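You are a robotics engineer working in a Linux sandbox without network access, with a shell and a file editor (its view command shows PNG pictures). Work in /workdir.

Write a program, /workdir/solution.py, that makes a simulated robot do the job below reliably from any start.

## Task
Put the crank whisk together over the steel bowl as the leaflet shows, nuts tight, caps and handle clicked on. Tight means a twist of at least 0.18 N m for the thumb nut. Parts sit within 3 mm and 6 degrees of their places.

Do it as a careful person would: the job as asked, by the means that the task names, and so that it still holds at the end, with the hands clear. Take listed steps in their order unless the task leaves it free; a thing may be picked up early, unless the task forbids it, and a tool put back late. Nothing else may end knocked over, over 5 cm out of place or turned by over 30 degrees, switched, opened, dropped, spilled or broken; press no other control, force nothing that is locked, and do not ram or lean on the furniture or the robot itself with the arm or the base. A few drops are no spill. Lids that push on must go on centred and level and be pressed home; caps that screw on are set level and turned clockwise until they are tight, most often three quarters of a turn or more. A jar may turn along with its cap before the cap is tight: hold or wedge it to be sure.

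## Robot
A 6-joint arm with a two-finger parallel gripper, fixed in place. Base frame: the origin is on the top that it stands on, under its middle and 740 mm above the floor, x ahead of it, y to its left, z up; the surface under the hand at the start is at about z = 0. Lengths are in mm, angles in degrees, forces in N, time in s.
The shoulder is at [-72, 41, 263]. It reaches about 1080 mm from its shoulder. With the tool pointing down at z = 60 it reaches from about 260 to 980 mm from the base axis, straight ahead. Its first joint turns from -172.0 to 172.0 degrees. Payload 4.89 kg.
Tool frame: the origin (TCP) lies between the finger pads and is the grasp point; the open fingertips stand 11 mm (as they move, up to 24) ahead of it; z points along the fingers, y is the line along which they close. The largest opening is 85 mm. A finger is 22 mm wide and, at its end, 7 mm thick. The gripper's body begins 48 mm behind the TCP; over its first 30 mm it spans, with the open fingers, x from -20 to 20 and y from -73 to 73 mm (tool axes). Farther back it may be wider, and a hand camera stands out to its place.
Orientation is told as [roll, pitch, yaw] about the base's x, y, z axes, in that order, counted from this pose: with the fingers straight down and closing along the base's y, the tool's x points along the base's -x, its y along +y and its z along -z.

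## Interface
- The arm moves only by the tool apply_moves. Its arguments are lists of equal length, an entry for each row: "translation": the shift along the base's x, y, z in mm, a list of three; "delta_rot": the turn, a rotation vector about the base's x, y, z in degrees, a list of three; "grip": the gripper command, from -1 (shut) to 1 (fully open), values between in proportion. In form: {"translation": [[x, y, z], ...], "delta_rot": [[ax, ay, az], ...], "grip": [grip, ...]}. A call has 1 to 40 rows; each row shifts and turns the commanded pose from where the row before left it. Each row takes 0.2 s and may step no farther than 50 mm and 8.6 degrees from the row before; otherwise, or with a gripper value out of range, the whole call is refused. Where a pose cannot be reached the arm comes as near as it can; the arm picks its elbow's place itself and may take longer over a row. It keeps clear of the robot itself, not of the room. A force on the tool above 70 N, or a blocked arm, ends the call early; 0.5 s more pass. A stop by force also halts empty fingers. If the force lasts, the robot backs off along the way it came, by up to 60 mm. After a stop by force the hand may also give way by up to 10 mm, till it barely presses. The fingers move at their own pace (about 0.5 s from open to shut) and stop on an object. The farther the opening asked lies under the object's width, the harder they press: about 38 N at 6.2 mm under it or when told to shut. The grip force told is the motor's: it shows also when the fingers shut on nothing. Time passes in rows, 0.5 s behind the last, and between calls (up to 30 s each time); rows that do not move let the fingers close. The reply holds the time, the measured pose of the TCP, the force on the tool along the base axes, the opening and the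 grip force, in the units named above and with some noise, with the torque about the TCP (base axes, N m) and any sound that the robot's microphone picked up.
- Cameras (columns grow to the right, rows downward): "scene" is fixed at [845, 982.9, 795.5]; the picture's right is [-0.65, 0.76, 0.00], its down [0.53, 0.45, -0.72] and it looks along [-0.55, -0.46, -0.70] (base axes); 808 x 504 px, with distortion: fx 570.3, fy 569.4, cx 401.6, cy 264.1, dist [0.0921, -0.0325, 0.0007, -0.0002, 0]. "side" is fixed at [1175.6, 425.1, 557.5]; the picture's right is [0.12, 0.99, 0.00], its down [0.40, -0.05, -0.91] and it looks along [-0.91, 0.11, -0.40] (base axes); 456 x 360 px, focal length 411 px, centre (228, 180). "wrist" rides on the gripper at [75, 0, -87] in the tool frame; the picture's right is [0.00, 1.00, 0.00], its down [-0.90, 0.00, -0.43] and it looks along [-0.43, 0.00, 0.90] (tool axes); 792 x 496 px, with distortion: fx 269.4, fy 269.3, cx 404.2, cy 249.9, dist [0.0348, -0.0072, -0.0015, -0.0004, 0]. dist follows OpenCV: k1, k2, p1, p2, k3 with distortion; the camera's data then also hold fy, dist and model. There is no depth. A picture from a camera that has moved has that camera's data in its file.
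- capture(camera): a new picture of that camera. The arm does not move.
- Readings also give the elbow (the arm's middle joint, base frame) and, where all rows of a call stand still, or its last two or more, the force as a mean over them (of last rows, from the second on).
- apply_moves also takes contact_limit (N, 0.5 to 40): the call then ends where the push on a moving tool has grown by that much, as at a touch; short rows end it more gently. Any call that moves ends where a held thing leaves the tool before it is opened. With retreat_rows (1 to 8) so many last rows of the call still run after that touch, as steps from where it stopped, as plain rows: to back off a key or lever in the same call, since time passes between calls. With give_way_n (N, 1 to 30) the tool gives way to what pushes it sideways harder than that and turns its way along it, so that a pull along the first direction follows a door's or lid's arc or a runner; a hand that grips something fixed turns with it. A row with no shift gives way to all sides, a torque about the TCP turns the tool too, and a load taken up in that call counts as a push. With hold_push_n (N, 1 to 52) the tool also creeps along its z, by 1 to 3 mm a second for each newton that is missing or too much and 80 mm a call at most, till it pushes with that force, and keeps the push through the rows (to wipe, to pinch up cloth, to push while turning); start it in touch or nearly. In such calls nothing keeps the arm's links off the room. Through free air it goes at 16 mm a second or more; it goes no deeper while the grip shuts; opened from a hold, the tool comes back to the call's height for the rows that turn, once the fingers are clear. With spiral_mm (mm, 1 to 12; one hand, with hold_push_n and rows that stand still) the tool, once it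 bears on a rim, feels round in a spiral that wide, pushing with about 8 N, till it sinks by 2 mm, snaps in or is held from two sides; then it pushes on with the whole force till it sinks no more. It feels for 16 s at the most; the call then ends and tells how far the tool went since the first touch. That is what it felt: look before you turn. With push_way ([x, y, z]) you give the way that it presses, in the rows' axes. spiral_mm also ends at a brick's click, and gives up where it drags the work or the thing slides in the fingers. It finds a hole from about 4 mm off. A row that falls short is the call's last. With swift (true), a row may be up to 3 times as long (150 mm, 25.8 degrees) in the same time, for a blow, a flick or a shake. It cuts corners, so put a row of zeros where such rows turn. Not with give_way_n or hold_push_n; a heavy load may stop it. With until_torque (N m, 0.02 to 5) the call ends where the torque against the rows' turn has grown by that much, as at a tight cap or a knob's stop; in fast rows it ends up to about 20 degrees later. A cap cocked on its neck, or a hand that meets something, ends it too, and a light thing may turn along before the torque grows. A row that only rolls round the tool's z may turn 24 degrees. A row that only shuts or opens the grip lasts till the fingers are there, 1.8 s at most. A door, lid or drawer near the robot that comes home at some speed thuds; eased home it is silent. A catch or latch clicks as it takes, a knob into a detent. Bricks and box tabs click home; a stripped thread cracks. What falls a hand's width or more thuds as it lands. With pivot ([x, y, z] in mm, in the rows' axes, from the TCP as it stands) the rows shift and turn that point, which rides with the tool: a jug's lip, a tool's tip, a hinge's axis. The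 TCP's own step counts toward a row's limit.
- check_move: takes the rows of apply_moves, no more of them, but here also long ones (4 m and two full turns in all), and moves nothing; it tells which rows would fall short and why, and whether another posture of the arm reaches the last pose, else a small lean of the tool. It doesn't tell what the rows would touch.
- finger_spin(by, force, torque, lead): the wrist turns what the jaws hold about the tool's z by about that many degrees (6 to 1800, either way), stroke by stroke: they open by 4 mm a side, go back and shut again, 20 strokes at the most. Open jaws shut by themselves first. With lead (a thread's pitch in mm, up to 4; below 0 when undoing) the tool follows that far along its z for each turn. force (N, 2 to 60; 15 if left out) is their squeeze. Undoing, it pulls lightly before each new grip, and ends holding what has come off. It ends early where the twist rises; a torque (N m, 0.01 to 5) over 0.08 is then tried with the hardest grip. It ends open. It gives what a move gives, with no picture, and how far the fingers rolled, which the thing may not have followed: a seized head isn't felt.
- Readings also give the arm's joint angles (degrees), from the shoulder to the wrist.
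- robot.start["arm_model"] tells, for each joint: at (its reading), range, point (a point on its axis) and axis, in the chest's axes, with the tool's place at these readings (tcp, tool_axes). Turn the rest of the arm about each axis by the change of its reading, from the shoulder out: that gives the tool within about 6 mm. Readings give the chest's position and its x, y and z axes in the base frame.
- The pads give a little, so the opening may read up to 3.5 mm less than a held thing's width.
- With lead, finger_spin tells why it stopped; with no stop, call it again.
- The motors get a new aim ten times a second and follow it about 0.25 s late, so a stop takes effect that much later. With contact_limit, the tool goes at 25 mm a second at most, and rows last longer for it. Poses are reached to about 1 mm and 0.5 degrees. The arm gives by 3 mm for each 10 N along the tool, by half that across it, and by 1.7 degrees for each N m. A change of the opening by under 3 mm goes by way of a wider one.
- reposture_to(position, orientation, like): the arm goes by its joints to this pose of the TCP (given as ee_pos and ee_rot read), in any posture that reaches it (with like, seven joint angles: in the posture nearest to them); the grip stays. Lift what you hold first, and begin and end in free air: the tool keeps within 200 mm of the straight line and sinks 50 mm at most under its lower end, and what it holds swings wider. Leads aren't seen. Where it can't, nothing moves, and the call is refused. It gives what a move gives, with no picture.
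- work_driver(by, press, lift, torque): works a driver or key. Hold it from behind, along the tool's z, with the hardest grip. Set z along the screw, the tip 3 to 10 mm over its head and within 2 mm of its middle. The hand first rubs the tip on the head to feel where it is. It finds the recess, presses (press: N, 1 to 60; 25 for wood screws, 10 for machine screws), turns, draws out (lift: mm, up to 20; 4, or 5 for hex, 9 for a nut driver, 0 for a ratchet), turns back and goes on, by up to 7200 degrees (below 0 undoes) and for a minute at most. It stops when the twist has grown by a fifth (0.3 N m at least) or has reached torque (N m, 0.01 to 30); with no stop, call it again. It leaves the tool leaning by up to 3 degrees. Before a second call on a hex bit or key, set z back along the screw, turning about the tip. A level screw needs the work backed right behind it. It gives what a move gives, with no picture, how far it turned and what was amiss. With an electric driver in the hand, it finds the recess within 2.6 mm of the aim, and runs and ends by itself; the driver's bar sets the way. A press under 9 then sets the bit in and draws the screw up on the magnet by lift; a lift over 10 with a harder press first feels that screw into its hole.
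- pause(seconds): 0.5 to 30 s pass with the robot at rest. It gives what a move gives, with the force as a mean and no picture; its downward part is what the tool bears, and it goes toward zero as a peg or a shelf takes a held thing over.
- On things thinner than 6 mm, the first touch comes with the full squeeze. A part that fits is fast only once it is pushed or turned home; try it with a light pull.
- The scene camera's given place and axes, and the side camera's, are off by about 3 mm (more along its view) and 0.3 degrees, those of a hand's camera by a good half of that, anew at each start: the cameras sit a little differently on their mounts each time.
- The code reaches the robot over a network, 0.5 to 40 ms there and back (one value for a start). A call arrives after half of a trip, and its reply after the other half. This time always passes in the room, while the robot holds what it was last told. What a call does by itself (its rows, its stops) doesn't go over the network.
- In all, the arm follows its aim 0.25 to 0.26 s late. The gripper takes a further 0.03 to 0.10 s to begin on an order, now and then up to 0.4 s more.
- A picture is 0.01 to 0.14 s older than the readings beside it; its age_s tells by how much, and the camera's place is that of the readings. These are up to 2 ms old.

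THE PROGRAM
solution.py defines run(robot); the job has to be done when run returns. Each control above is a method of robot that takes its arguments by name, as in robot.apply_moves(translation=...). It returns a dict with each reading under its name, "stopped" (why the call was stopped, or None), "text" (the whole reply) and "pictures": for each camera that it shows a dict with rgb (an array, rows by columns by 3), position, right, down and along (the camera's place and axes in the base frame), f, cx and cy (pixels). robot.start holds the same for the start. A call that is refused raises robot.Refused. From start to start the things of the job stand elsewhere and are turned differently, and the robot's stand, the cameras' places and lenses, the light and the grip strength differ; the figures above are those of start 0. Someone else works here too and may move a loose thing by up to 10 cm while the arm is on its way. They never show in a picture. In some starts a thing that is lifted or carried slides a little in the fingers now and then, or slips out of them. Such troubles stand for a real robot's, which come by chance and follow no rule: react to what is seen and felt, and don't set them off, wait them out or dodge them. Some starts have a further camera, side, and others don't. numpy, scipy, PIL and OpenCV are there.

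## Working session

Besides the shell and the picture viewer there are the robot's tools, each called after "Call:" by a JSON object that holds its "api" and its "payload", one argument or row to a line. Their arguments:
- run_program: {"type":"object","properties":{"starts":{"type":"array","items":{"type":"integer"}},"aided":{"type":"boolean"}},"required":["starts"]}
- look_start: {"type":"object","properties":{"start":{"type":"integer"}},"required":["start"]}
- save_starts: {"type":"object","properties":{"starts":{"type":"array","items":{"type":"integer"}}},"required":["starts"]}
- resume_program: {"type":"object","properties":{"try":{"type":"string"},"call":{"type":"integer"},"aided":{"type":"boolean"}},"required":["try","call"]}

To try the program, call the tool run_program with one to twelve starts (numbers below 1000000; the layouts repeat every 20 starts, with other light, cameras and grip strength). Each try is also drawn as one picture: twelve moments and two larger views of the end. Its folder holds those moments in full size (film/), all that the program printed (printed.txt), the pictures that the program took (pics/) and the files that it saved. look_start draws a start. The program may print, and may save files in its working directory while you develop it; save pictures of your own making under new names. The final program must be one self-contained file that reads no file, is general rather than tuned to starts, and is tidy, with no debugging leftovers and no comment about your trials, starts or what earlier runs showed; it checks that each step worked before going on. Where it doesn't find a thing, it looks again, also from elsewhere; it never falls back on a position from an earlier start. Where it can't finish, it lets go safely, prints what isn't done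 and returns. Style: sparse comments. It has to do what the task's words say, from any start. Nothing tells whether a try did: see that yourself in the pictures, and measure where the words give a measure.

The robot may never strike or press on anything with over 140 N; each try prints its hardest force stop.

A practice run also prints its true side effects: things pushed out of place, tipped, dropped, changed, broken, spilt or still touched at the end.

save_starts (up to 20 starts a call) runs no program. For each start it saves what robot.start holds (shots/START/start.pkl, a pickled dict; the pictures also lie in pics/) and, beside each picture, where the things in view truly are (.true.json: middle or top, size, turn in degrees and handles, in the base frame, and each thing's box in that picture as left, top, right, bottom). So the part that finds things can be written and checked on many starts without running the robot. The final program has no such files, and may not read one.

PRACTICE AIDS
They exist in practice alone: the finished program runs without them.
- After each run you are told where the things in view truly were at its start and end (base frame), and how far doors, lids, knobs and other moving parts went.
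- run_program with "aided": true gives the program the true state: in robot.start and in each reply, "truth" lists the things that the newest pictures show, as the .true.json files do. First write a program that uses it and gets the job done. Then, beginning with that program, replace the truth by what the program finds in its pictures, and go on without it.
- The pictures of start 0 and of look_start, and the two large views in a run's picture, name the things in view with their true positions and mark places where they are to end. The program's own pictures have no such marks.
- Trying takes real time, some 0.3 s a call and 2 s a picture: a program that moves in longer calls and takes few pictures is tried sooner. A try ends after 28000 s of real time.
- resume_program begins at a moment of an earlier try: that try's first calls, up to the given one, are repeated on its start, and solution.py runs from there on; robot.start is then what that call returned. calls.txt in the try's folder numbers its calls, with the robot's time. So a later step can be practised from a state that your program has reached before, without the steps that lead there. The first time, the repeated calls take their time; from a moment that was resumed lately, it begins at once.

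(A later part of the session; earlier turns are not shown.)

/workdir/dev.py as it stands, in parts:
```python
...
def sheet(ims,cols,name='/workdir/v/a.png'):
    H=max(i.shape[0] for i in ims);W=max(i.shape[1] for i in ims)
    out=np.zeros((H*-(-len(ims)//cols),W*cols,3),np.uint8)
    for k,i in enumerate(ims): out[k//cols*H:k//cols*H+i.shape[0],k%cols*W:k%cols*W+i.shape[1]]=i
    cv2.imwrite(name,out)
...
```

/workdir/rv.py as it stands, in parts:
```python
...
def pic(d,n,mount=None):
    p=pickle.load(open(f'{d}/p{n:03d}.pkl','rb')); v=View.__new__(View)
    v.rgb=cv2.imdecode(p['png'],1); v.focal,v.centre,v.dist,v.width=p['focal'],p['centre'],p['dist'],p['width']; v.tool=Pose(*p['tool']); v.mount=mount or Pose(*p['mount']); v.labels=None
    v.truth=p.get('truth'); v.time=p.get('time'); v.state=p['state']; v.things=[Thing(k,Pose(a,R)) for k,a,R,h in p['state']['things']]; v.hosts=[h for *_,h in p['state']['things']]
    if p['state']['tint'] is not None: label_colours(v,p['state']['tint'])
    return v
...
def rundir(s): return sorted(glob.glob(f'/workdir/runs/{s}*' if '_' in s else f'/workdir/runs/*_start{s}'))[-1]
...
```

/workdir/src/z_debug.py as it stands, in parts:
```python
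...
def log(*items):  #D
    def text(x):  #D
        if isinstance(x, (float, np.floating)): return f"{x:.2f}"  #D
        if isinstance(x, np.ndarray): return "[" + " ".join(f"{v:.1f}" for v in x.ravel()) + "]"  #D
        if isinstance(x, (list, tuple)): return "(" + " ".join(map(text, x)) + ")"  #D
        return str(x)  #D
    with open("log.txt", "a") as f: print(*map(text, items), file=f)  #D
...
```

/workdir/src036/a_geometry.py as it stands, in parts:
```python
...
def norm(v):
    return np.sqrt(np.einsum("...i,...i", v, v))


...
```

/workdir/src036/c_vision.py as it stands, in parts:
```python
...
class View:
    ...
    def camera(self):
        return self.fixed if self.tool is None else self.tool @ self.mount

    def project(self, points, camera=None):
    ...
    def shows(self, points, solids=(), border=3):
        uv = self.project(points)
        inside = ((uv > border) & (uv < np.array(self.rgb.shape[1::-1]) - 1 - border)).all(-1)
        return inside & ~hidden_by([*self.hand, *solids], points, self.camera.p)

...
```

```bash
cd /workdir && ls runs/037_start88 | head; cat runs/037_start88/printed.txt | tail; grep -n -i "whisk\|gone\|TROUBLE\|STEP" runs/037_start88/log.txt | cut -c1-200 | head -220
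```

```text
calls.txt
end.pkl
film
film.png
log.txt
p001.pkl
p002.pkl
p003.pkl
p004.pkl
p005.pkl
Stopped, as the whisk is not to be found. Not built in: whisk, gear, gear, cap, cap, funnel, crank, handle, blue cap.
37:   whisk 85.40 25.14 0.55 0.55
38:  candidate whisk [861.9 234.4 24.6] 85.00 0.66 0.55
39:   whisk 84.17 24.18 0.11 0.11
40:  candidate whisk [688.7 434.3 24.6] 85.00 0.38 0.11
41:   whisk 83.41 21.76 0.14 0.14
42:  candidate whisk [1081.7 -99.7 24.6] 85.00 0.38 0.14
43:  candidate whisk [181.7 740.3 95.0] 18.00 0.35 0.05
44:  candidate whisk [652.0 471.5 95.0] 18.00 0.35 0.33
45:  candidate whisk [-211.3 551.3 31.7] 80.00 0.35 0.16
46:   whisk 85.78 22.62 0.11 0.10
47:  candidate whisk [685.7 428.3 24.6] 85.00 0.34 0.10
48:  candidate whisk [-211.3 443.3 31.7] 80.00 0.34 0.18
49:  candidate whisk [658.7 458.3 95.0] 18.00 0.34 0.25
50:  candidate whisk [-211.3 737.3 64.2] 55.00 0.33 0.12
51:   whisk 78.04 26.15 0.09 0.05
52:  candidate whisk [760.7 734.3 31.7] 80.00 0.33 0.05
59:   whisk 84.17 24.18 0.11 0.11
60:  candidate whisk [688.7 434.3 24.6] 85.00 0.38 0.11
61:   whisk 83.41 21.76 0.14 0.14
62:  candidate whisk [1081.7 -99.7 24.6] 85.00 0.38 0.14
63:  candidate whisk [181.7 740.3 95.0] 18.00 0.35 0.05
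64:  candidate whisk [652.0 471.5 95.0] 18.00 0.35 0.33
65:  candidate whisk [-211.3 551.3 31.7] 80.00 0.35 0.16
66:   whisk 85.78 22.62 0.11 0.10
67:  candidate whisk [685.7 428.3 24.6] 85.00 0.34 0.10
68:  candidate whisk [-211.3 443.3 31.7] 80.00 0.34 0.18
69:  candidate whisk [658.7 458.3 95.0] 18.00 0.34 0.25
70:  candidate whisk [-211.3 737.3 64.2] 55.00 0.33 0.12
71:   whisk 78.04 26.15 0.09 0.05
72:  candidate whisk [760.7 734.3 31.7] 80.00 0.33 0.05
76:   whisk 84.80 25.45 0.57 0.47
199:== whisk 0 665.80 41.47
204:  plan whisk 84.80 75.00 9 27 4.65 ([0.0 0.0 70.0])
221:== whisk 0 725.70 43.20
226:  gone ()
238:  candidate whisk [667.7 485.3 64.2] 55.00 0.42 0.15
239:  candidate whisk [676.7 479.3 64.2] 55.00 0.40 0.18
240:   whisk 81.97 29.84 0.09 0.08
241:  candidate whisk [709.7 446.3 24.6] 85.00 0.39 0.08
242:   whisk 83.62 28.38 0.10 0.08
243:  candidate whisk [697.7 434.3 24.6] 85.00 0.39 0.08
244:   whisk 82.97 23.97 0.06 0.06
245:  candidate whisk [715.7 437.3 24.6] 85.00 0.38 0.06
246:   whisk 85.93 24.78 0.06 0.06
247:  candidate whisk [709.7 431.3 24.6] 85.00 0.38 0.06
248:  candidate whisk [670.7 485.3 64.2] 55.00 0.38 0.24
249:   whisk 76.73 19.57 0.23 0.19
250:  candidate whisk [1078.7 -99.7 24.6] 85.00 0.36 0.19
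251:  candidate whisk [661.7 470.3 95.0] 18.00 0.35 0.25
252:   whisk 74.37 26.94 0.08 0.06
253:  candidate whisk [694.7 734.3 31.7] 80.00 0.34 0.06
254:  candidate whisk [667.7 485.3 64.2] 55.00 0.42 0.15
255:  candidate whisk [676.7 479.3 64.2] 55.00 0.40 0.18
256:   whisk 81.97 29.84 0.09 0.08
257:  candidate whisk [709.7 446.3 24.6] 85.00 0.39 0.08
258:   whisk 83.62 28.38 0.10 0.08
259:  candidate whisk [697.7 434.3 24.6] 85.00 0.39 0.08
260:   whisk 82.97 23.97 0.06 0.06
261:  candidate whisk [715.7 437.3 24.6] 85.00 0.38 0.06
262:   whisk 85.93 24.78 0.06 0.06
263:  candidate whisk [709.7 431.3 24.6] 85.00 0.38 0.06
264:  candidate whisk [670.7 485.3 64.2] 55.00 0.38 0.24
265:   whisk 76.73 19.57 0.23 0.19
266:  candidate whisk [1078.7 -99.7 24.6] 85.00 0.36 0.19
267:  candidate whisk [661.7 470.3 95.0] 18.00 0.35 0.25
268:   whisk 74.37 26.94 0.08 0.06
269:  candidate whisk [694.7 734.3 31.7] 80.00 0.34 0.06
270:  candidate whisk [667.7 485.3 64.2] 55.00 0.42 0.15
271:  candidate whisk [676.7 479.3 64.2] 55.00 0.40 0.18
272:   whisk 81.97 29.84 0.09 0.08
273:  candidate whisk [709.7 446.3 24.6] 85.00 0.39 0.08
274:   whisk 83.62 28.38 0.10 0.08
275:  candidate whisk [697.7 434.3 24.6] 85.00 0.39 0.08
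276:   whisk 82.97 23.97 0.06 0.06
277:  candidate whisk [715.7 437.3 24.6] 85.00 0.38 0.06
278:   whisk 85.93 24.78 0.06 0.06
279:  candidate whisk [709.7 431.3 24.6] 85.00 0.38 0.06
280:  candidate whisk [670.7 485.3 64.2] 55.00 0.38 0.24
281:   whisk 76.73 19.57 0.23 0.19
282:  candidate whisk [1078.7 -99.7 24.6] 85.00 0.36 0.19
283:  candidate whisk [661.7 470.3 95.0] 18.00 0.35 0.25
284:   whisk 74.37 26.94 0.08 0.06
285:  candidate whisk [694.7 734.3 31.7] 80.00 0.34 0.06
286:  candidate whisk [667.7 485.3 64.2] 55.00 0.42 0.15
287:  candidate whisk [676.7 479.3 64.2] 55.00 0.40 0.18
288:   whisk 81.97 29.84 0.09 0.08
289:  candidate whisk [709.7 446.3 24.6] 85.00 0.39 0.08
290:   whisk 83.62 28.38 0.10 0.08
291:  candidate whisk [697.7 434.3 24.6] 85.00 0.39 0.08
292:   whisk 82.97 23.97 0.06 0.06
293:  candidate whisk [715.7 437.3 24.6] 85.00 0.38 0.06
294:   whisk 85.93 24.78 0.06 0.06
295:  candidate whisk [709.7 431.3 24.6] 85.00 0.38 0.06
296:  candidate whisk [670.7 485.3 64.2] 55.00 0.38 0.24
297:   whisk 76.73 19.57 0.23 0.19
298:  candidate whisk [1078.7 -99.7 24.6] 85.00 0.36 0.19
299:  candidate whisk [661.7 470.3 95.0] 18.00 0.35 0.25
300:   whisk 74.37 26.94 0.08 0.06
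301:  candidate whisk [694.7 734.3 31.7] 80.00 0.34 0.06
302:   whisk 129.26 22.21 0.08 0.07
303:  candidate whisk [712.7 440.3 22.0] 129.00 0.45 0.07
304:  candidate whisk [658.7 470.3 82.2] 55.00 0.45 0.23
305:  candidate whisk [634.7 449.3 82.2] 55.00 0.43 0.22
306:   whisk 127.59 24.29 0.09 0.09
307:  candidate whisk [697.7 443.3 22.0] 129.00 0.43 0.09
308:  candidate whisk [667.7 485.3 64.2] 55.00 0.42 0.15
309:  candidate whisk [661.7 458.3 136.6] 85.00 0.41 0.14
310:  candidate whisk [649.7 455.3 134.0] 129.00 0.41 0.17
311:  candidate whisk [676.7 479.3 64.2] 55.00 0.40 0.18
312:   whisk 130.66 17.83 0.12 0.12
313:  candidate whisk [712.7 440.3 22.0] 129.00 0.40 0.12
314:   whisk 81.97 29.84 0.09 0.08
315:  candidate whisk [709.7 446.3 24.6] 85.00 0.39 0.08
316:  candidate whisk [671.2 450.1 82.2] 55.00 0.39 0.38
317:   whisk 83.62 28.38 0.10 0.08
318:  candidate whisk [697.7 434.3 24.6] 85.00 0.39 0.08
319:   whisk 82.97 23.97 0.06 0.06
320:  candidate whisk [715.7 437.3 24.6] 85.00 0.38 0.06
321:   whisk 127.97 20.06 0.07 0.06
322:  candidate whisk [712.7 446.3 22.0] 129.00 0.38 0.06
323:  candidate whisk [646.7 455.3 136.6] 85.00 0.38 0.16
324:   whisk 131.91 24.38 0.09 0.08
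325:  candidate whisk [703.7 437.3 22.0] 129.00 0.38 0.08
326:  candidate whisk [651.7 459.5 113.0] 18.00 0.37 0.32
327:  candidate whisk [655.7 452.3 136.6] 85.00 0.37 0.14
328:  candidate whisk [661.7 479.3 82.2] 55.00 0.37 0.14
329:  candidate whisk [670.7 473.3 82.2] 55.00 0.36 0.17
330:  candidate whisk [685.7 461.3 113.0] 18.00 0.35 0.12
331:  candidate whisk [622.7 401.3 176.2] 55.00 0.34 0.16
332:  candidate whisk [652.7 452.3 134.0] 129.00 0.34 0.14
333:  candidate whisk [685.7 449.3 113.0] 18.00 0.34 0.16
334:  candidate whisk [677.0 447.0 82.2] 55.00 0.34 0.28
335:  candidate whisk [658.7 458.3 136.6] 85.00 0.34 0.13
336:  candidate whisk [652.7 452.3 134.0] 129.00 0.34 0.14
337:  candidate whisk [652.7 455.3 134.0] 129.00 0.34 0.19
342:  gone ()
354:  candidate whisk [658.7 473.3 64.2] 55.00 0.46 0.24
355:   whisk 78.35 33.75 0.17 0.19
356:  candidate whisk [799.7 422.3 31.7] 80.00 0.45 0.19
357:  candidate whisk [645.1 456.4 95.0] 18.00 0.43 0.28
358:  candidate whisk [676.7 479.3 64.2] 55.00 0.41 0.15
359:   whisk 81.56 24.35 0.10 0.08
360:  candidate whisk [694.7 437.3 24.6] 85.00 0.40 0.08
361:   whisk 77.20 29.61 0.17 0.16
362:  candidate whisk [619.7 446.3 31.7] 80.00 0.40 0.16
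363:  candidate whisk [676.7 482.3 64.2] 55.00 0.39 0.17
364:   whisk 86.42 25.08 0.09 0.09
365:  candidate whisk [715.7 425.3 24.6] 85.00 0.37 0.09
366:   whisk 77.63 23.22 0.22 0.21
367:  candidate whisk [1087.7 -96.7 24.6] 85.00 0.37 0.21
368:  candidate whisk [676.7 485.3 64.2] 55.00 0.35 0.14
369:  candidate whisk [658.7 473.3 64.2] 55.00 0.46 0.24
370:   whisk 78.35 33.75 0.17 0.19
371:  candidate whisk [799.7 422.3 31.7] 80.00 0.45 0.19
372:  candidate whisk [645.1 456.4 95.0] 18.00 0.43 0.28
373:  candidate whisk [676.7 479.3 64.2] 55.00 0.41 0.15
374:   whisk 81.56 24.35 0.10 0.08
375:  candidate whisk [694.7 437.3 24.6] 85.00 0.40 0.08
376:   whisk 77.20 29.61 0.17 0.16
377:  candidate whisk [619.7 446.3 31.7] 80.00 0.40 0.16
378:  candidate whisk [676.7 482.3 64.2] 55.00 0.39 0.17
379:   whisk 86.42 25.08 0.09 0.09
380:  candidate whisk [715.7 425.3 24.6] 85.00 0.37 0.09
381:   whisk 77.63 23.22 0.22 0.21
382:  candidate whisk [1087.7 -96.7 24.6] 85.00 0.37 0.21
383:  candidate whisk [676.7 485.3 64.2] 55.00 0.35 0.14
384:  candidate whisk [658.7 473.3 64.2] 55.00 0.46 0.24
385:   whisk 78.35 33.75 0.17 0.19
386:  candidate whisk [799.7 422.3 31.7] 80.00 0.45 0.19
387:  candidate whisk [645.1 456.4 95.0] 18.00 0.43 0.28
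388:  candidate whisk [676.7 479.3 64.2] 55.00 0.41 0.15
389:   whisk 81.56 24.35 0.10 0.08
390:  candidate whisk [694.7 437.3 24.6] 85.00 0.40 0.08
391:   whisk 77.20 29.61 0.17 0.16
392:  candidate whisk [619.7 446.3 31.7] 80.00 0.40 0.16
393:  candidate whisk [676.7 482.3 64.2] 55.00 0.39 0.17
394:   whisk 86.42 25.08 0.09 0.09
395:  candidate whisk [715.7 425.3 24.6] 85.00 0.37 0.09
396:   whisk 77.63 23.22 0.22 0.21
397:  candidate whisk [1087.7 -96.7 24.6] 85.00 0.37 0.21
398:  candidate whisk [676.7 485.3 64.2] 55.00 0.35 0.14
399:  candidate whisk [658.7 473.3 64.2] 55.00 0.46 0.24
400:   whisk 78.35 33.75 0.17 0.19
401:  candidate whisk [799.7 422.3 31.7] 80.00 0.45 0.19
402:  candidate whisk [645.1 456.4 95.0] 18.00 0.43 0.28
403:  candidate whisk [676.7 479.3 64.2] 55.00 0.41 0.15
404:   whisk 81.56 24.35 0.10 0.08
405:  candidate whisk [694.7 437.3 24.6] 85.00 0.40 0.08
406:   whisk 77.20 29.61 0.17 0.16
407:  candidate whisk [619.7 446.3 31.7] 80.00 0.40 0.16
408:  candidate whisk [676.7 482.3 64.2] 55.00 0.39 0.17
409:   whisk 86.42 25.08 0.09 0.09
410:  candidate whisk [715.7 425.3 24.6] 85.00 0.37 0.09
411:   whisk 77.63 23.22 0.22 0.21
412:  candidate whisk [1087.7 -96.7 24.6] 85.00 0.37 0.21
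413:  candidate whisk [676.7 485.3 64.2] 55.00 0.35 0.14
414:  candidate whisk [658.7 473.3 82.2] 55.00 0.47 0.23
415:  candidate whisk [653.3 453.8 113.0] 18.00 0.47 0.42
416:  candidate whisk [658.7 473.3 64.2] 55.00 0.46 0.24
417:   whisk 78.35 33.75 0.17 0.19
418:  candidate whisk [799.7 422.3 31.7] 80.00 0.45 0.19
419:  candidate whisk [649.7 458.3 134.0] 129.00 0.45 0.15
420:   whisk 125.62 21.76 0.12 0.12
421:  candidate whisk [700.7 440.3 22.0] 129.00 0.44 0.12
422:   whisk 131.73 22.96 0.08 0.07
423:  candidate whisk [712.7 440.3 22.0] 129.00 0.44 0.07
424:  candidate whisk [676.7 476.3 82.2] 55.00 0.44 0.06
425:   whisk 123.88 19.79 0.14 0.11
426:  candidate whisk [712.7 437.3 22.0] 129.00 0.43 0.11
427:  candidate whisk [645.1 456.4 95.0] 18.00 0.43 0.28
428:  candidate whisk [653.3 454.7 110.9] 9.71 0.42 0.58
429:  candidate whisk [676.7 479.3 64.2] 55.00 0.41 0.15
430:  candidate whisk [661.7 458.3 136.6] 85.00 0.41 0.16
431:  candidate whisk [655.7 449.3 136.6] 85.00 0.40 0.13
432:   whisk 129.64 21.55 0.13 0.13
433:  candidate whisk [814.7 422.3 22.0] 129.00 0.40 0.13
434:  candidate whisk [649.7 455.3 136.6] 85.00 0.40 0.16
435:   whisk 81.56 24.35 0.10 0.08
436:  candidate whisk [694.7 437.3 24.6] 85.00 0.40 0.08
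437:   whisk 77.20 29.61 0.17 0.16
```

```bash
cd /workdir && cat src/d_finding.py
```

```text
# ---------------------------------------------------------------- finding things by their colours

UNSEEN, WOOD, BEECH, TEAL, BLUE, RED, ORANGE, YELLOW, PALE, DARK, OTHER = range(11)


def tints(rgb):
    r, g, b = np.log(cv2.GaussianBlur(rgb.astype(np.float32), (0, 0), 0.6) + 6).transpose(2, 0, 1)
    return np.dstack([r - g, b - g, g])


def table_tint(views, middle):
    """The table's colour as this camera renders it."""
    points = middle + sheet_of((-300, 300), (-300, 300), 0, 13)
    seen = np.vstack([sample(tints(view.rgb), view.project(points[view.shows(points)])) for view in views])
    warmth = seen[:, 0] - seen[:, 1]
    return np.median(seen[warmth >= np.percentile(warmth, 45)], axis=0) * np.float32([1, 1, 0])


def label_colours(view, tint):
    """Gives each pixel of the view a colour name, judged against the table's colour and brightness."""
    a, b, light = (tints(view.rgb) - tint).transpose(2, 0, 1)
    wood = (np.abs(a) < 0.055) & (np.abs(b + 0.01) < 0.09)

    def spread(image):
        small = cv2.resize(image.astype(np.float32), None, fx=0.125, fy=0.125, interpolation=cv2.INTER_AREA)
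        return cv2.GaussianBlur(small, (0, 0), 4) + 0.02 * cv2.GaussianBlur(small, (0, 0), 25)

    shade = light - cv2.resize((spread(light * wood) + 1e-5 * np.median(light)) / (spread(wood) + 1e-5), light.shape[::-1])
    tests = {BLUE: (b > 0.48) & (a < -0.25), TEAL: a < -0.45, RED: (a > 0.6) & (b > -0.12), ORANGE: a > 0.32, YELLOW: b < -0.42,
             DARK: (shade < -0.5) & (b > 0.06), PALE: (b > 0.09) & (a < -0.04), BEECH: (a > 0.065) & (b < -0.06), WOOD: wood}
    view.labels = np.select(list(tests.values()), list(tests), OTHER).astype(np.uint8)
    height, width = light.shape
    pixels = np.dstack(np.meshgrid(np.arange(1.5, width, 4), np.arange(1.5, height, 4)))
    hand = hidden_by(view.hand, view.camera.p + 400 * view.rays(pixels), view.camera.p).astype(np.uint8)
    view.labels[cv2.resize(cv2.dilate(hand, np.ones((3, 3))), (width, height)) > 0] = UNSEEN
    return view


def sheet_of(x, y, z, gap):
    return np.array([[u, v, z] for u in np.linspace(*x, int(np.ptp(x) / gap) + 2) for v in np.linspace(*y, int(np.ptp(y) / gap) + 2)])


def frame_of(x, y, z):
    points = sheet_of((-x, x), (-y, y), z, 30)
    return points[(np.abs(points[:, :2]) > [x - 1, y - 1]).any(1)]


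def hoops(*sizes):
    return np.vstack([radius * circle(int(np.clip(radius, 3, 16))) + z * Z for radius, z in sizes])


def spins(step, period=360):
    return [upright(ZERO, yaw) for yaw in np.arange(0, period, step)]


LYING, NOSED = 85, 129
TILTS = {"spacer": (0, 90), "nut": (0, 90, 180), "gear": (0, 90, 127, 180), "cap": (0, 90, 180), "handle": (0, 85, 180),
         "blue cap": (0, 90, 180), "funnel": (0, 69, 180), "crank": (0, 117)}
HOLLOW, BORED = ("ring", "bowl", "bridge"), ("cap", "handle", "blue cap")


def whisk_height(tilt):
    """How high the flange of a whisk is whose wires, or else whose spindle, rest on the table."""
    return 22.0 if tilt > 105 else 81.5 * np.cos(np.radians(tilt)) + 17.5


def whisk_rests(*tilts):
    return [along(whisk_height(tilt) * Z, turn(tilt * heading(yaw)) @ Z) for tilt, step in tilts for yaw in range(0, 360, step)]


def resting(kind, tilt, yaw, roll=0.0):
    """A part on the level with its middle over the origin, rolled round its own axis and tilted toward yaw."""
    pose = Pose(ZERO, turn(yaw * Z) @ turn(tilt * Y) @ turn(roll * Z))
    points = pose.out(skin_of(kind))
    return pose.shifted((whisk_height(tilt) if kind == "whisk" else -points[:, 2].min()) * Z - flat(points.mean(0)))


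@functools.lru_cache(maxsize=None)
def tumbles(kind):
    """The ways in which a part may come to rest after a fall."""
    if kind not in TILTS:
        return [*LOOKS[kind].rests, *(whisk_rests((NOSED, 12)) if kind == "whisk" else [])]
    if kind == "crank":
        return [resting(kind, tilt, yaw, roll) for tilt, roll in ((0, 0), (117, 90), (117, -90)) for yaw in range(0, 360, 15)]
    return [resting(kind, tilt, yaw) for tilt in TILTS[kind] for yaw in (range(0, 360, 24) if tilt % 180 else [0])]


def leanings(thing):
    """The ways in which a broad part may rest with one side propped up."""
    tilts = [(0, 0), *itertools.product((4, 8, 13, 19, 26), range(0, 360, 30))]
    return [resting(thing.kind, tilt, yaw, thing.pose.yaw - yaw) for tilt, yaw in tilts]


class Looks:
    """A thing's colours, points in it that show them, points round it that do not, and the ways it may rest."""

    def __init__(self, colours, inner, outer, rests=(Pose(),), stride=1):
        self.colours = tuple(float(colours.get(label, 0)) for label in range(OTHER + 1))
        self.inner, self.outer, self.rests, self.stride = np.vstack(inner), np.vstack(outer), rests, stride


GREY, BLACK, PRINT = {PALE: 1, DARK: 1}, {DARK: 1, PALE: 0.3}, {label: 1 for label in range(TEAL, OTHER + 1)}
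LOOKS = {
    "stand": Looks({TEAL: 1}, [frame_of(147, 62, 18)], [frame_of(166, 81, 18)], spins(3, 180), 2),
    "rack": Looks({BEECH: 1}, [frame_of(117, 27, 108), frame_of(117, 33, 6)], [frame_of(135, 44, 108), frame_of(135, 51, 6)],
                  spins(4, 180), 2),
    "bowl": Looks(GREY, [hoops((92, 102), (50, 102), (60, 30))], [hoops((108, 102), (115, 102), (95, 0))], stride=2),
    "bridge": Looks({PALE: 1}, [frame_of(140, 24, 12), sheet_of((-15, 15), (38, 78), 12, 18)],
                    [frame_of(157, 39, 12), sheet_of((-42, 42), (-8, 8), 6, 90), sheet_of((-30, 30), (55, 75), 12, 70)],
                    spins(4), 2),
    "leaflet": Looks(PRINT, [SHEET.out(frame_of(204, 70, 0) + 76 * Y)], [SHEET.out(frame_of(222, 70, 0) + 76 * Y)[[*range(6), *range(-6, 0)]],
                                                                         np.outer(np.linspace(-200, 200, 15), X) - 10 * Y],
                     [upright(ZERO, side + yaw) for side in range(0, 360, 90) for yaw in (-4, -2, 0, 2, 4)], 2),
    "funnel": Looks({ORANGE: 1, RED: 0.7}, [hoops((23, 60), (22, 54), (12, 42))], [hoops((36, 60), (36, 54))], [Pose(84 * Z)]),
    "ring": Looks({RED: 1}, [hoops((50, 6))], [hoops((34, 6), (66, 6))]),
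    "crank": Looks({RED: 1}, [hoops((22, 6)), [[0, 0, 24]], sheet_of((16, 52), (-3, 3), 42, 8)],
                   [hoops((37, 6)), sheet_of((36, 56), (-14, 14), 42, 30)], spins(10)),
    "whisk": Looks({PALE: 1, DARK: 0.8}, [hoops((21, 2), (10, -8), (3, -60), (6, -78)), np.outer([*range(8, 30, 5), *range(-50, -15, 3)], Z)],
                   [radius * circle(8) + z * Z for radius, z in ((26, 32), (38, 0), (26, -36), (30, -76))],
                   [upright(112 * Z), *whisk_rests((LYING, 9), (80, 12), (55, 24), (18, 45))]),
    "spacer": Looks(BLACK, [hoops((7, 6), (7, 18), (7, 36))], [hoops((18, 18), (18, 36))]),
    "nut": Looks({PALE: 1, DARK: 0.5}, [hoops((11, 12), (10, 6))], [hoops((21, 12))]),
    "gear": Looks({YELLOW: 1}, [hoops((10, 6), (7, 12))], [hoops((21, 6))]),
    "cap": Looks(BLACK, [hoops((4.5, 6), (4.5, 12))], [hoops((14, 12))]),
    "handle": Looks({BEECH: 1}, [hoops((7, 6), (7, 18), (7, 30))], [hoops((18, 18), (18, 30))]),
    "blue cap": Looks({BLUE: 1}, [hoops((6, 6), (6, 12))], [hoops((17, 12))]),
}


def likeness(thing, views, solids):
    """The share of a thing's inner points that show its colours, or None if it is out of sight."""
    looks = LOOKS[thing.kind]
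    points = thing.pose.out(looks.inner)
    pixels = [view.project(points[view.shows(points, solids)]).round().astype(int) for view in views]
    shown = np.concatenate([view.labels[uv[:, 1], uv[:, 0]] for view, uv in zip(views, pixels)])
    shown = shown[shown != UNSEEN]
    return np.mean(np.array(looks.colours)[shown] > 0) if len(shown) >= 0.4 * len(points) else None


def bore_shown(kind, pose, views, solids):
    """For a part with a blind bore: how plainly the views show a dark spot on its bottom and none on its top, from -1 to 1."""
    votes = []
    for view, (z, face) in itertools.product(views, ((0, -1), (skin_of(kind)[:, 2].max() - 1, 1))):
        end = pose.out(z * Z)
        if face * unit(view.camera.p - end) @ pose.axis > 0.3 and view.shows(end + face * pose.axis, solids):
            centres = z * Z + np.vstack([ZERO, 1.3 * circle(6)])[:, None]
            inner, outer = (np.log(sample(view.rgb, view.project(pose.out(centres + r * circle(10)))).mean(-1) + 6) for r in (1, 5.2))
            depth = (np.percentile(outer, 15, axis=1) - inner.mean(1)).max()
            votes.append(-face * np.clip(depth / 0.1 - 1, -1, 1))
    return np.mean(votes) if votes else 0.0


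def apart(thing, obstacles):
    """Whether a thing can be where it seems to be, with these obstacles round it."""
    points = thing.pose.out(LOOKS[thing.kind].inner)
    return obstacles.gap(points.mean(0)[None]) > 0.5 and (thing.kind != "whisk" or thing.pose.tilt < 8 or obstacles.gap(points) > -4)


def silhouette(view, solids):
    mask = np.zeros(view.labels.shape, np.uint8)
    for solid in solids:
        points = solid.skin(max(solid.half[:2].max() / 2, 5))
        points = points[view.camera.into(points)[:, 2] > 20]
        if len(points) > 2:
            cv2.fillConvexPoly(mask, cv2.convexHull(view.project(points).round().astype(np.int32)), 1)
    return cv2.dilate(mask, np.ones((5, 5))) > 0


class Search:
    """Gathers the colours of several views on level slices of the space over a rectangle of the table."""
    PITCH, LAYER, MARGIN = 3.0, 6, 96

    def __init__(self, views, frame, half, known=()):
        self.views, self.labels = views, [view.labels.copy() for view in views]
        self.size = 8 * np.ceil(np.array(half) / self.PITCH / 4).astype(int)
        self.frame = frame @ Pose(np.r_[-(self.size - 1) / 2 * self.PITCH, 0])
        self.known, self.slices, self.sums = [], {}, {}
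        for view, labels in zip(views, self.labels):
            labels[silhouette(view, [MOUNT_PLATE, BASE_COLUMN]) & (labels != WOOD) & (labels != RED)] = UNSEEN
        for thing in known:
            self.explain(thing)

    def explain(self, thing):
        """Takes the pixels that a known thing accounts for out of the evidence."""
        own = (np.array(LOOKS[thing.kind].colours) > 0) | (np.arange(OTHER + 1) == OTHER)
        for view, labels in zip(self.views, self.labels):
            mask = silhouette(view, thing.solids)
            labels[mask] *= ~own[labels[mask]]
        self.known.append(thing)
        self.sums = {}

    def evidence(self, colours, layer):
        """For each cell of a slice: the least and the most that the views leave for the share of these colours."""
        if layer not in self.slices:
            x, y = np.meshgrid(*[np.arange(1.5, count, 4) * self.PITCH for count in self.size])
            points = self.frame.out(np.dstack([x, y, np.full(x.shape, layer * self.LAYER)]))
            self.slices[layer] = [np.float32([*view.project(points).transpose(2, 0, 1), view.focal[0] / norm(points - view.camera.p)])
                                  for view in self.views]
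        if (colours, layer) not in self.sums:
            tables = np.pad(np.float32([colours, np.arange(OTHER + 1) > 0]), ((0, 0), (0, 255 - OTHER)))
            total = np.zeros((2, *self.size[::-1]), np.float32)
            for coarse, labels in zip(self.slices[layer], self.labels):
                u, v, weight = (cv2.resize(layer_map, tuple(self.size)) for layer_map in coarse)
                shown = cv2.remap(labels, u, v, cv2.INTER_NEAREST)
                total += [weight * cv2.LUT(shown, table) for table in tables]
            self.sums[colours, layer] = [np.pad((total[0] + 0.08 * doubt) / (total[1] + 0.08), self.MARGIN, constant_values=doubt)
                                         for doubt in (0.0, 0.5)]
        return self.sums[colours, layer]

    def mean(self, looks, points, which):
        cells = np.rint(points[points[:, 2] > -3] / [self.PITCH, self.PITCH, self.LAYER]).astype(int) + [self.MARGIN, self.MARGIN, 0]
        return sum(self.evidence(looks.colours, k)[which][j:j + self.size[1]:looks.stride, i:i + self.size[0]:looks.stride]
                   for i, j, k in cells) / len(cells)

    def candidates(self, kind, rests, most, least=0.2):
        """The places that look most like this kind of thing, best first."""
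        looks, self.sums = LOOKS[kind], {}
        scores = np.array([np.int16(1000 * (self.mean(looks, rest.out(looks.inner), 0) - self.mean(looks, rest.out(looks.outer), 1)))
                           for rest in rests])
        taken, found = Obstacles([solid for thing in self.known for solid in thing.cover]), []
        reach = int(max(norm(looks.inner[:, :2]).max(), 15) / self.PITCH / looks.stride) + 1
        for _ in range(8 * most):
            k, j, i = np.unravel_index(scores.argmax(), scores.shape)
            if scores[k, j, i] < 1000 * least or len(found) == most:
                break
            thing = Thing(kind, self.frame @ rests[k].shifted(self.PITCH * looks.stride * np.array([i, j, 0])), scores[k, j, i] / 1000)
            if apart(thing, taken):
                found.append(thing)
            similar = [kind in TILTS or rest.axis @ rests[k].axis > 0.85 for rest in rests]
            scores[similar, max(j - reach, 0):j + reach + 1, max(i - reach, 0):i + reach + 1] = 0
        return found

    def wood(self, layer):
        share = self.evidence(tuple(float(label == WOOD) for label in range(OTHER + 1)), layer)[0]
        return share[self.MARGIN:-self.MARGIN, self.MARGIN:-self.MARGIN]

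    def doubtful(self):
        """Places that are not seen to be bare table."""
        cells = np.argwhere(cv2.blur(self.wood(1), (3, 3))[12:-12, 12:-12] < 0.5)[:, ::-1] + 12
        cells = np.unique(cells // 8, axis=0) * 8 + 3.5
        return self.frame.out(np.c_[cells * self.PITCH, np.full(len(cells), 10)])

    def table(self):
        """The middle and the half sizes of the table top; narrow patches of its colour beyond its edges do not count."""
        wood = self.wood(0)
        mask = cv2.morphologyEx((wood > 0.55).astype(np.uint8), cv2.MORPH_OPEN, np.ones((9, 9)))
        _, patches, stats, _ = cv2.connectedComponentsWithStats(cv2.dilate(mask, np.ones((51, 51))))
        cells = np.argwhere(mask & (patches == 1 + stats[1:, cv2.CC_STAT_AREA].argmax()))[:, ::-1]
        for way in turn(cv2.minAreaRect(np.float32(cells))[2] * Z).T[:2, :2]:
            counts, edges = np.histogram(np.argwhere(wood > 0.35)[:, ::-1] @ way, np.arange(-927, 928, 9))
            broad = edges[:-1][counts > 0.2 * counts.max()]
            cells = cells[(cells @ way > broad[0] - 9) & (cells @ way < broad[-1] + 18)]
        middle, size, angle = cv2.minAreaRect(np.float32(cells * self.PITCH))
        return self.frame @ upright([*middle, 0], angle), np.array(size) / 2
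```

```bash
cd /workdir && head -80 runs/037_start88/log.txt | cut -c1-160; sed -n 437,470p runs/037_start88/log.txt; cat rv.py; cat sc.py; cat src/z_debug.py
```

```text
   pic 1
   pic 2
   pic 3
   pic 4
  candidate stand [430.7 277.1 0.0] 0.00 0.86 0.42
  candidate rack [741.8 454.6 0.0] 0.00 0.53 0.50
  candidate rack [595.7 449.3 0.0] 0.00 0.20 0.25
  candidate bowl [52.6 549.6 0.0] 0.00 0.42 0.55
  candidate bowl [583.7 599.3 0.0] 0.00 0.23 0.16
  candidate bridge [442.6 440.5 0.0] 0.00 0.81 0.46
  candidate leaflet [433.7 551.3 0.0] 0.00 0.73 0.60
  candidate rack [741.8 454.6 0.0] 0.00 0.52 0.50
  candidate bowl [52.6 549.6 0.0] 0.00 0.42 0.55
   pic 5
   pic 6
   pic 7
   pic 8
   way None
   pic 9
   way None
   pic 10
   pic 11
   way None
   pic 12
   pic 13
   pic 14
   pic 15
   pic 16
mount [77.1 -0.7 -86.3]
  candidate funnel [819.6 454.1 84.0] 0.00 0.63 0.86
  candidate ring [139.2 297.7 0.0] 0.00 0.92 0.84
  candidate crank [721.9 358.9 0.0] 0.00 0.72 0.57
  candidate blue cap [617.3 57.1 0.0] 0.00 0.75 0.93
  candidate handle [865.9 353.9 0.0] 0.00 0.69 0.67
  candidate gear [910.1 95.2 0.0] 0.00 0.88 0.67
  candidate gear [695.7 195.4 0.0] 0.00 0.87 0.76
   whisk 85.40 25.14 0.55 0.55
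  candidate whisk [861.9 234.4 24.6] 85.00 0.66 0.55
   whisk 84.17 24.18 0.11 0.11
  candidate whisk [688.7 434.3 24.6] 85.00 0.38 0.11
   whisk 83.41 21.76 0.14 0.14
  candidate whisk [1081.7 -99.7 24.6] 85.00 0.38 0.14
  candidate whisk [181.7 740.3 95.0] 18.00 0.35 0.05
  candidate whisk [652.0 471.5 95.0] 18.00 0.35 0.33
  candidate whisk [-211.3 551.3 31.7] 80.00 0.35 0.16
   whisk 85.78 22.62 0.11 0.10
  candidate whisk [685.7 428.3 24.6] 85.00 0.34 0.10
  candidate whisk [-211.3 443.3 31.7] 80.00 0.34 0.18
  candidate whisk [658.7 458.3 95.0] 18.00 0.34 0.25
  candidate whisk [-211.3 737.3 64.2] 55.00 0.33 0.12
   whisk 78.04 26.15 0.09 0.05
  candidate whisk [760.7 734.3 31.7] 80.00 0.33 0.05
  candidate spacer [812.3 269.3 0.0] 0.00 0.74 0.82
  candidate spacer [901.9 274.4 0.0] 0.00 0.69 0.86
  candidate nut [714.5 585.1 0.0] 0.00 0.84 0.58
  candidate nut [422.4 105.9 0.0] 0.00 0.78 0.61
  candidate cap [625.3 313.0 0.0] 0.00 0.88 0.96
  candidate cap [593.4 144.3 0.0] 0.00 0.87 0.94
   whisk 84.17 24.18 0.11 0.11
  candidate whisk [688.7 434.3 24.6] 85.00 0.38 0.11
   whisk 83.41 21.76 0.14 0.14
  candidate whisk [1081.7 -99.7 24.6] 85.00 0.38 0.14
  candidate whisk [181.7 740.3 95.0] 18.00 0.35 0.05
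  candidate whisk [652.0 471.5 95.0] 18.00 0.35 0.33
  candidate whisk [-211.3 551.3 31.7] 80.00 0.35 0.16
   whisk 85.78 22.62 0.11 0.10
  candidate whisk [685.7 428.3 24.6] 85.00 0.34 0.10
  candidate whisk [-211.3 443.3 31.7] 80.00 0.34 0.18
  candidate whisk [658.7 458.3 95.0] 18.00 0.34 0.25
  candidate whisk [-211.3 737.3 64.2] 55.00 0.33 0.12
   whisk 78.04 26.15 0.09 0.05
  candidate whisk [760.7 734.3 31.7] 80.00 0.33 0.05
   pic 17
   pic 18
   pic 19
   whisk 84.80 25.45 0.57 0.47
  site nut None 1.81
  site cap None 2.26
  site cap None 1.04
== ring 0 103.40 28.10
   whisk 77.20 29.61 0.17 0.16
  candidate whisk [619.7 446.3 31.7] 80.00 0.40 0.16
  candidate whisk [622.7 461.3 42.6] 85.00 0.39 0.21
  candidate whisk [670.7 473.3 82.2] 55.00 0.39 0.17
  candidate whisk [670.7 470.3 82.2] 55.00 0.38 0.08
  candidate whisk [670.7 443.3 82.2] 55.00 0.38 0.22
  candidate whisk [658.7 452.3 134.0] 129.00 0.36 0.14
  candidate whisk [643.7 464.3 82.2] 55.00 0.36 0.21
  candidate whisk [652.7 464.3 136.6] 85.00 0.36 0.14
  candidate whisk [364.7 260.3 176.7] 80.00 0.35 0.09
  candidate whisk [655.7 455.3 134.0] 129.00 0.35 0.15
  candidate whisk [721.7 422.3 42.6] 85.00 0.35 0.10
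  candidate whisk [316.7 266.3 176.7] 80.00 0.34 0.16
  candidate whisk [319.7 278.3 176.7] 80.00 0.33 0.12
   pic 89
   pic 90
   pic 91
   whisk 77.63 23.22 0.22 0.21
  candidate whisk [1087.7 -96.7 24.6] 85.00 0.37 0.21
  candidate whisk [364.7 260.3 176.7] 80.00 0.35 0.09
   whisk 75.99 27.19 0.08 0.06
  candidate whisk [691.7 734.3 31.7] 80.00 0.35 0.06
  candidate whisk [-207.7 733.3 31.7] 80.00 0.34 0.36
   whisk 76.27 24.36 0.06 0.06
  candidate whisk [751.7 734.3 31.7] 80.00 0.34 0.06
  candidate whisk [787.7 428.3 176.2] 55.00 0.34 0.10
  candidate whisk [316.7 266.3 176.7] 80.00 0.34 0.16
  candidate whisk [814.7 443.3 176.2] 55.00 0.33 0.09
  candidate whisk [319.7 278.3 176.7] 80.00 0.33 0.12
  candidate whisk [-211.3 443.3 31.7] 80.00 0.33 0.13
  candidate whisk [-208.3 743.3 31.7] 80.00 0.33 0.25
  candidate whisk [-211.3 374.3 31.7] 80.00 0.33 0.15
  candidate whisk [979.7 734.3 31.7] 80.00 0.32 0.08
   whisk 79.47 26.85 0.06 0.06
from dev import *
import dev,json
dev.log=lambda *a:None
def pic(d,n,mount=None):
    p=pickle.load(open(f'{d}/p{n:03d}.pkl','rb')); v=View.__new__(View)
    v.rgb=cv2.imdecode(p['png'],1); v.focal,v.centre,v.dist,v.width=p['focal'],p['centre'],p['dist'],p['width']; v.tool=Pose(*p['tool']); v.mount=mount or Pose(*p['mount']); v.labels=None
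    v.truth=p.get('truth'); v.time=p.get('time'); v.state=p['state']; v.things=[Thing(k,Pose(a,R)) for k,a,R,h in p['state']['things']]; v.hosts=[h for *_,h in p['state']['things']]
    if p['state']['tint'] is not None: label_colours(v,p['state']['tint'])
    return v
def draw(v,kinds=None,scale=1.0,crop=None):
    im=cv2.resize(v.rgb[...,::-1].copy(),None,fx=scale,fy=scale,interpolation=cv2.INTER_CUBIC if scale>1 else cv2.INTER_AREA)
    for t in v.things:
        if len(t.shape.edges) and (kinds is None or t.kind in kinds):
            for q in Trace(v,t.shape,t.pose,[s for o in v.things if o is not t for s in o.cover],1,True).pixel: cv2.circle(im,tuple(np.rint(((q+.5)*scale-.5)*8).astype(int).tolist()),5,(255,0,255),-1,cv2.LINE_AA,3)
    if crop: im=im[int(crop[1]*scale):int(crop[3]*scale),int(crop[0]*scale):int(crop[2]*scale)]
    return im
def rundir(s): return sorted(glob.glob(f'/workdir/runs/{s}*' if '_' in s else f'/workdir/runs/*_start{s}'))[-1]
if __name__=='__main__':
    # rv.py start cols scale crop n n n
    d=rundir(sys.argv[1]); crop=None if sys.argv[4]=='-' else list(map(int,sys.argv[4].split(','))); ims=[]
    for n in sys.argv[5:]:
        im=draw(pic(d,int(n)),None,float(sys.argv[3]),crop).copy(); cv2.putText(im,n,(3,16),0,.6,(0,255,0),2); ims.append(im)
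    sheet(ims,int(sys.argv[2]))
from rv import *
class FakeArm:
    def __init__(s,tool,w): s.tool=s.pose=s.aim=tool; s.width=s.opening=w
    def reaches(s,p): return True
    def follow(s,p,*a,**k): s.tool=s.pose=s.aim=p[-1]
def scene_at(d,n):
    v=pic(d,n); sc=Scene.__new__(Scene); sc.arm=FakeArm(v.tool,v.width); sc.mount=v.mount; sc.lens=pic(d,n); st=v.state
    sc.things=v.things; sc.tint=st['tint']; sc.half=st['half']; sc.table=Pose(*st['table']); sc.arm.held=None
    poses=[t.pose for t in v.things]
    for t,h,p in zip(v.things,v.hosts,poses):
        if h is not None:
            t.host=sc.arm if h<0 else v.things[h]; t.seat=(v.tool if h<0 else poses[h]).inverse()@p
            if h<0: sc.arm.held=t
    sc.unknown=[]; sc.reserved=[]; sc.misses=[]; sc.fallen=set(); sc.walls=[]; first=next(P for P in (pickle.load(open(f,"rb"))["state"]["things"] for f in sorted(glob.glob(d+"/p*.pkl"))) if len(P)>=5); now=sc.things; sc.things=[Thing(k,Pose(a,R)) for k,a,R,h in first]; sc.raise_walls(); sc.things=now; return sc,v


import pickle, time, traceback  #D
DEBUG = {"n": 0, "calls": 0}  #D
#D
#D
def log(*items):  #D
    def text(x):  #D
        if isinstance(x, (float, np.floating)): return f"{x:.2f}"  #D
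        if isinstance(x, np.ndarray): return "[" + " ".join(f"{v:.1f}" for v in x.ravel()) + "]"  #D
        if isinstance(x, (list, tuple)): return "(" + " ".join(map(text, x)) + ")"  #D
        return str(x)  #D
    with open("log.txt", "a") as f: print(*map(text, items), file=f)  #D
#D
#D
def note(reply):  #D
    DEBUG["calls"] += 1  #D
    with open("replies.txt", "a") as f: print(DEBUG["calls"], reply["text"].replace("\n", " | "), file=f)  #D
    sounds = [line for line in reply["text"].splitlines() if any(w in line for w in ("sound", "heard", "click", "thud", "crack"))]  #D
    if reply["stopped"] or sounds: log("   ! call", DEBUG["calls"], str(reply["stopped"]).split(";")[0][:110], *sounds)  #D
#D
#D
def keep(view, scene, reply):  #D
    DEBUG["n"] += 1  #D
    log(f"   pic {DEBUG['n']}")  #D
    pickle.dump(dict(tool=(view.tool.p, view.tool.R), width=view.width, mount=(view.mount.p, view.mount.R), focal=view.focal, centre=view.centre, dist=view.dist, png=cv2.imencode(".png", view.rgb)[1], state=state(scene), truth=reply.get("truth"), time=scene.arm.reply["time_s"]), open(f"p{DEBUG['n']:03d}.pkl", "wb"))  #D
#D
#D
def state(scene):  #D
    hosts = [None if t.host is None else -1 if t.host is scene.arm else scene.things.index(t.host) for t in scene.things]  #D
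    return dict(things=[(t.kind, t.pose.p, t.pose.R, h) for t, h in zip(scene.things, hosts)], tint=scene.tint, half=scene.half, table=None if scene.table is None else (scene.table.p, scene.table.R))  #D
#D
#D
def dump(scene):  #D
    import resource  #D
    log("END", scene.arm.reply["time_s"], time.process_time(), resource.getrusage(resource.RUSAGE_SELF).ru_maxrss // 1000, "MB")  #D
    pickle.dump(state(scene), open("end.pkl", "wb"))  #D
#D
#D
DROPS, UNTIL = [], 99  #D
TESTS = {}  #D
#D
#D
def pick_test(robot):  #D
    global DROPS, UNTIL  #D
    for key, (drops, until) in TESTS.items():  #D
        if norm(np.array(robot.start["ee_pos"][:2]) - key) < 2: DROPS, UNTIL = list(drops), until  #D
#D
#D
def test_drop(job):  #D
    kind, tilt, height, *aside = DROPS.pop(0)  #D
    arm, scene, thing = job.arm, job.scene, job.arm.held  #D
    log("TEST DROP", kind, tilt, height)  #D
    spots = [spot.shifted(height * Z) for spot in free_spots(scene, thing, tilt, 90)]  #D
    if aside: spots = [job.goal @ Pose([*aside[0], height], turn(tilt * X) @ turn(aside[1] * Z))]  #D
    if job.carry(spots, 0) is None: log("   no way to drop"); return  #D
    job.safe = None  #D
    arm.lost = arm.let_go(None)  #D
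    arm.grip(arm.width + 25)  #D
    raise Trouble("test drop")  #D
```

```bash
cd /workdir && cat > t91.py <<'E'
from sc import *
d=rundir('037_start88')
P=np.array([655,455,90.])
ims=[]
for n in list(range(1,20))+list(range(60,92)):
    v=pic(d,n)
    if v.shows(P[None],[],30)[0] and norm(v.camera.p-P)<620:
        u=v.project(P[None])[0]; r=int(130*v.focal[0]/norm(v.camera.p-P))
        im=cv2.getRectSubPix(v.rgb[...,::-1].copy(),(2*r,2*r),tuple(map(float,u))); im=cv2.resize(im,(260,260),interpolation=cv2.INTER_CUBIC)
        cv2.putText(im,f"{n} {norm(v.camera.p-P):.0f}",(3,16),0,.6,(0,255,0),2); ims.append(im)
print(len(ims)); sheet(ims[:25],5)
E
python3 t91.py; python3 - <<'E'
import glob,re
for d in sorted(glob.glob('/workdir/runs/*_start*')):
    s=int(d.split('start')[-1])
    if s%20==8:
        try: L=open(d+'/log.txt').read().split('== ring')[0]
        except: continue
        print(d,[l.strip() for l in L.splitlines() if 'candidate whisk' in l][:3])
E
```

```text
26
/workdir/runs/023_start8 ['candidate whisk [862.5 232.9 25.3] 0.63 0.66', 'candidate whisk [715.9 443.3 24.6] 0.45 0.10', 'candidate whisk [715.9 440.3 31.7] 0.44 0.11']
/workdir/runs/031_start48 ['candidate whisk [862.1 234.1 24.6] 85.00 0.69 0.56', 'candidate whisk [652.8 476.1 64.2] 55.00 0.42 0.27', 'candidate whisk [654.6 455.3 111.8] 1.29 0.41 0.70']
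/workdir/runs/035_start68 ['candidate whisk [864.0 233.2 24.6] 85.00 0.63 0.59', 'candidate whisk [704.4 424.8 24.6] 85.00 0.44 0.12', 'candidate whisk [710.3 433.8 24.6] 85.00 0.42 0.06']
/workdir/runs/037_start88 ['candidate whisk [861.9 234.4 24.6] 85.00 0.66 0.55', 'candidate whisk [688.7 434.3 24.6] 85.00 0.38 0.11', 'candidate whisk [1081.7 -99.7 24.6] 85.00 0.38 0.14']
```

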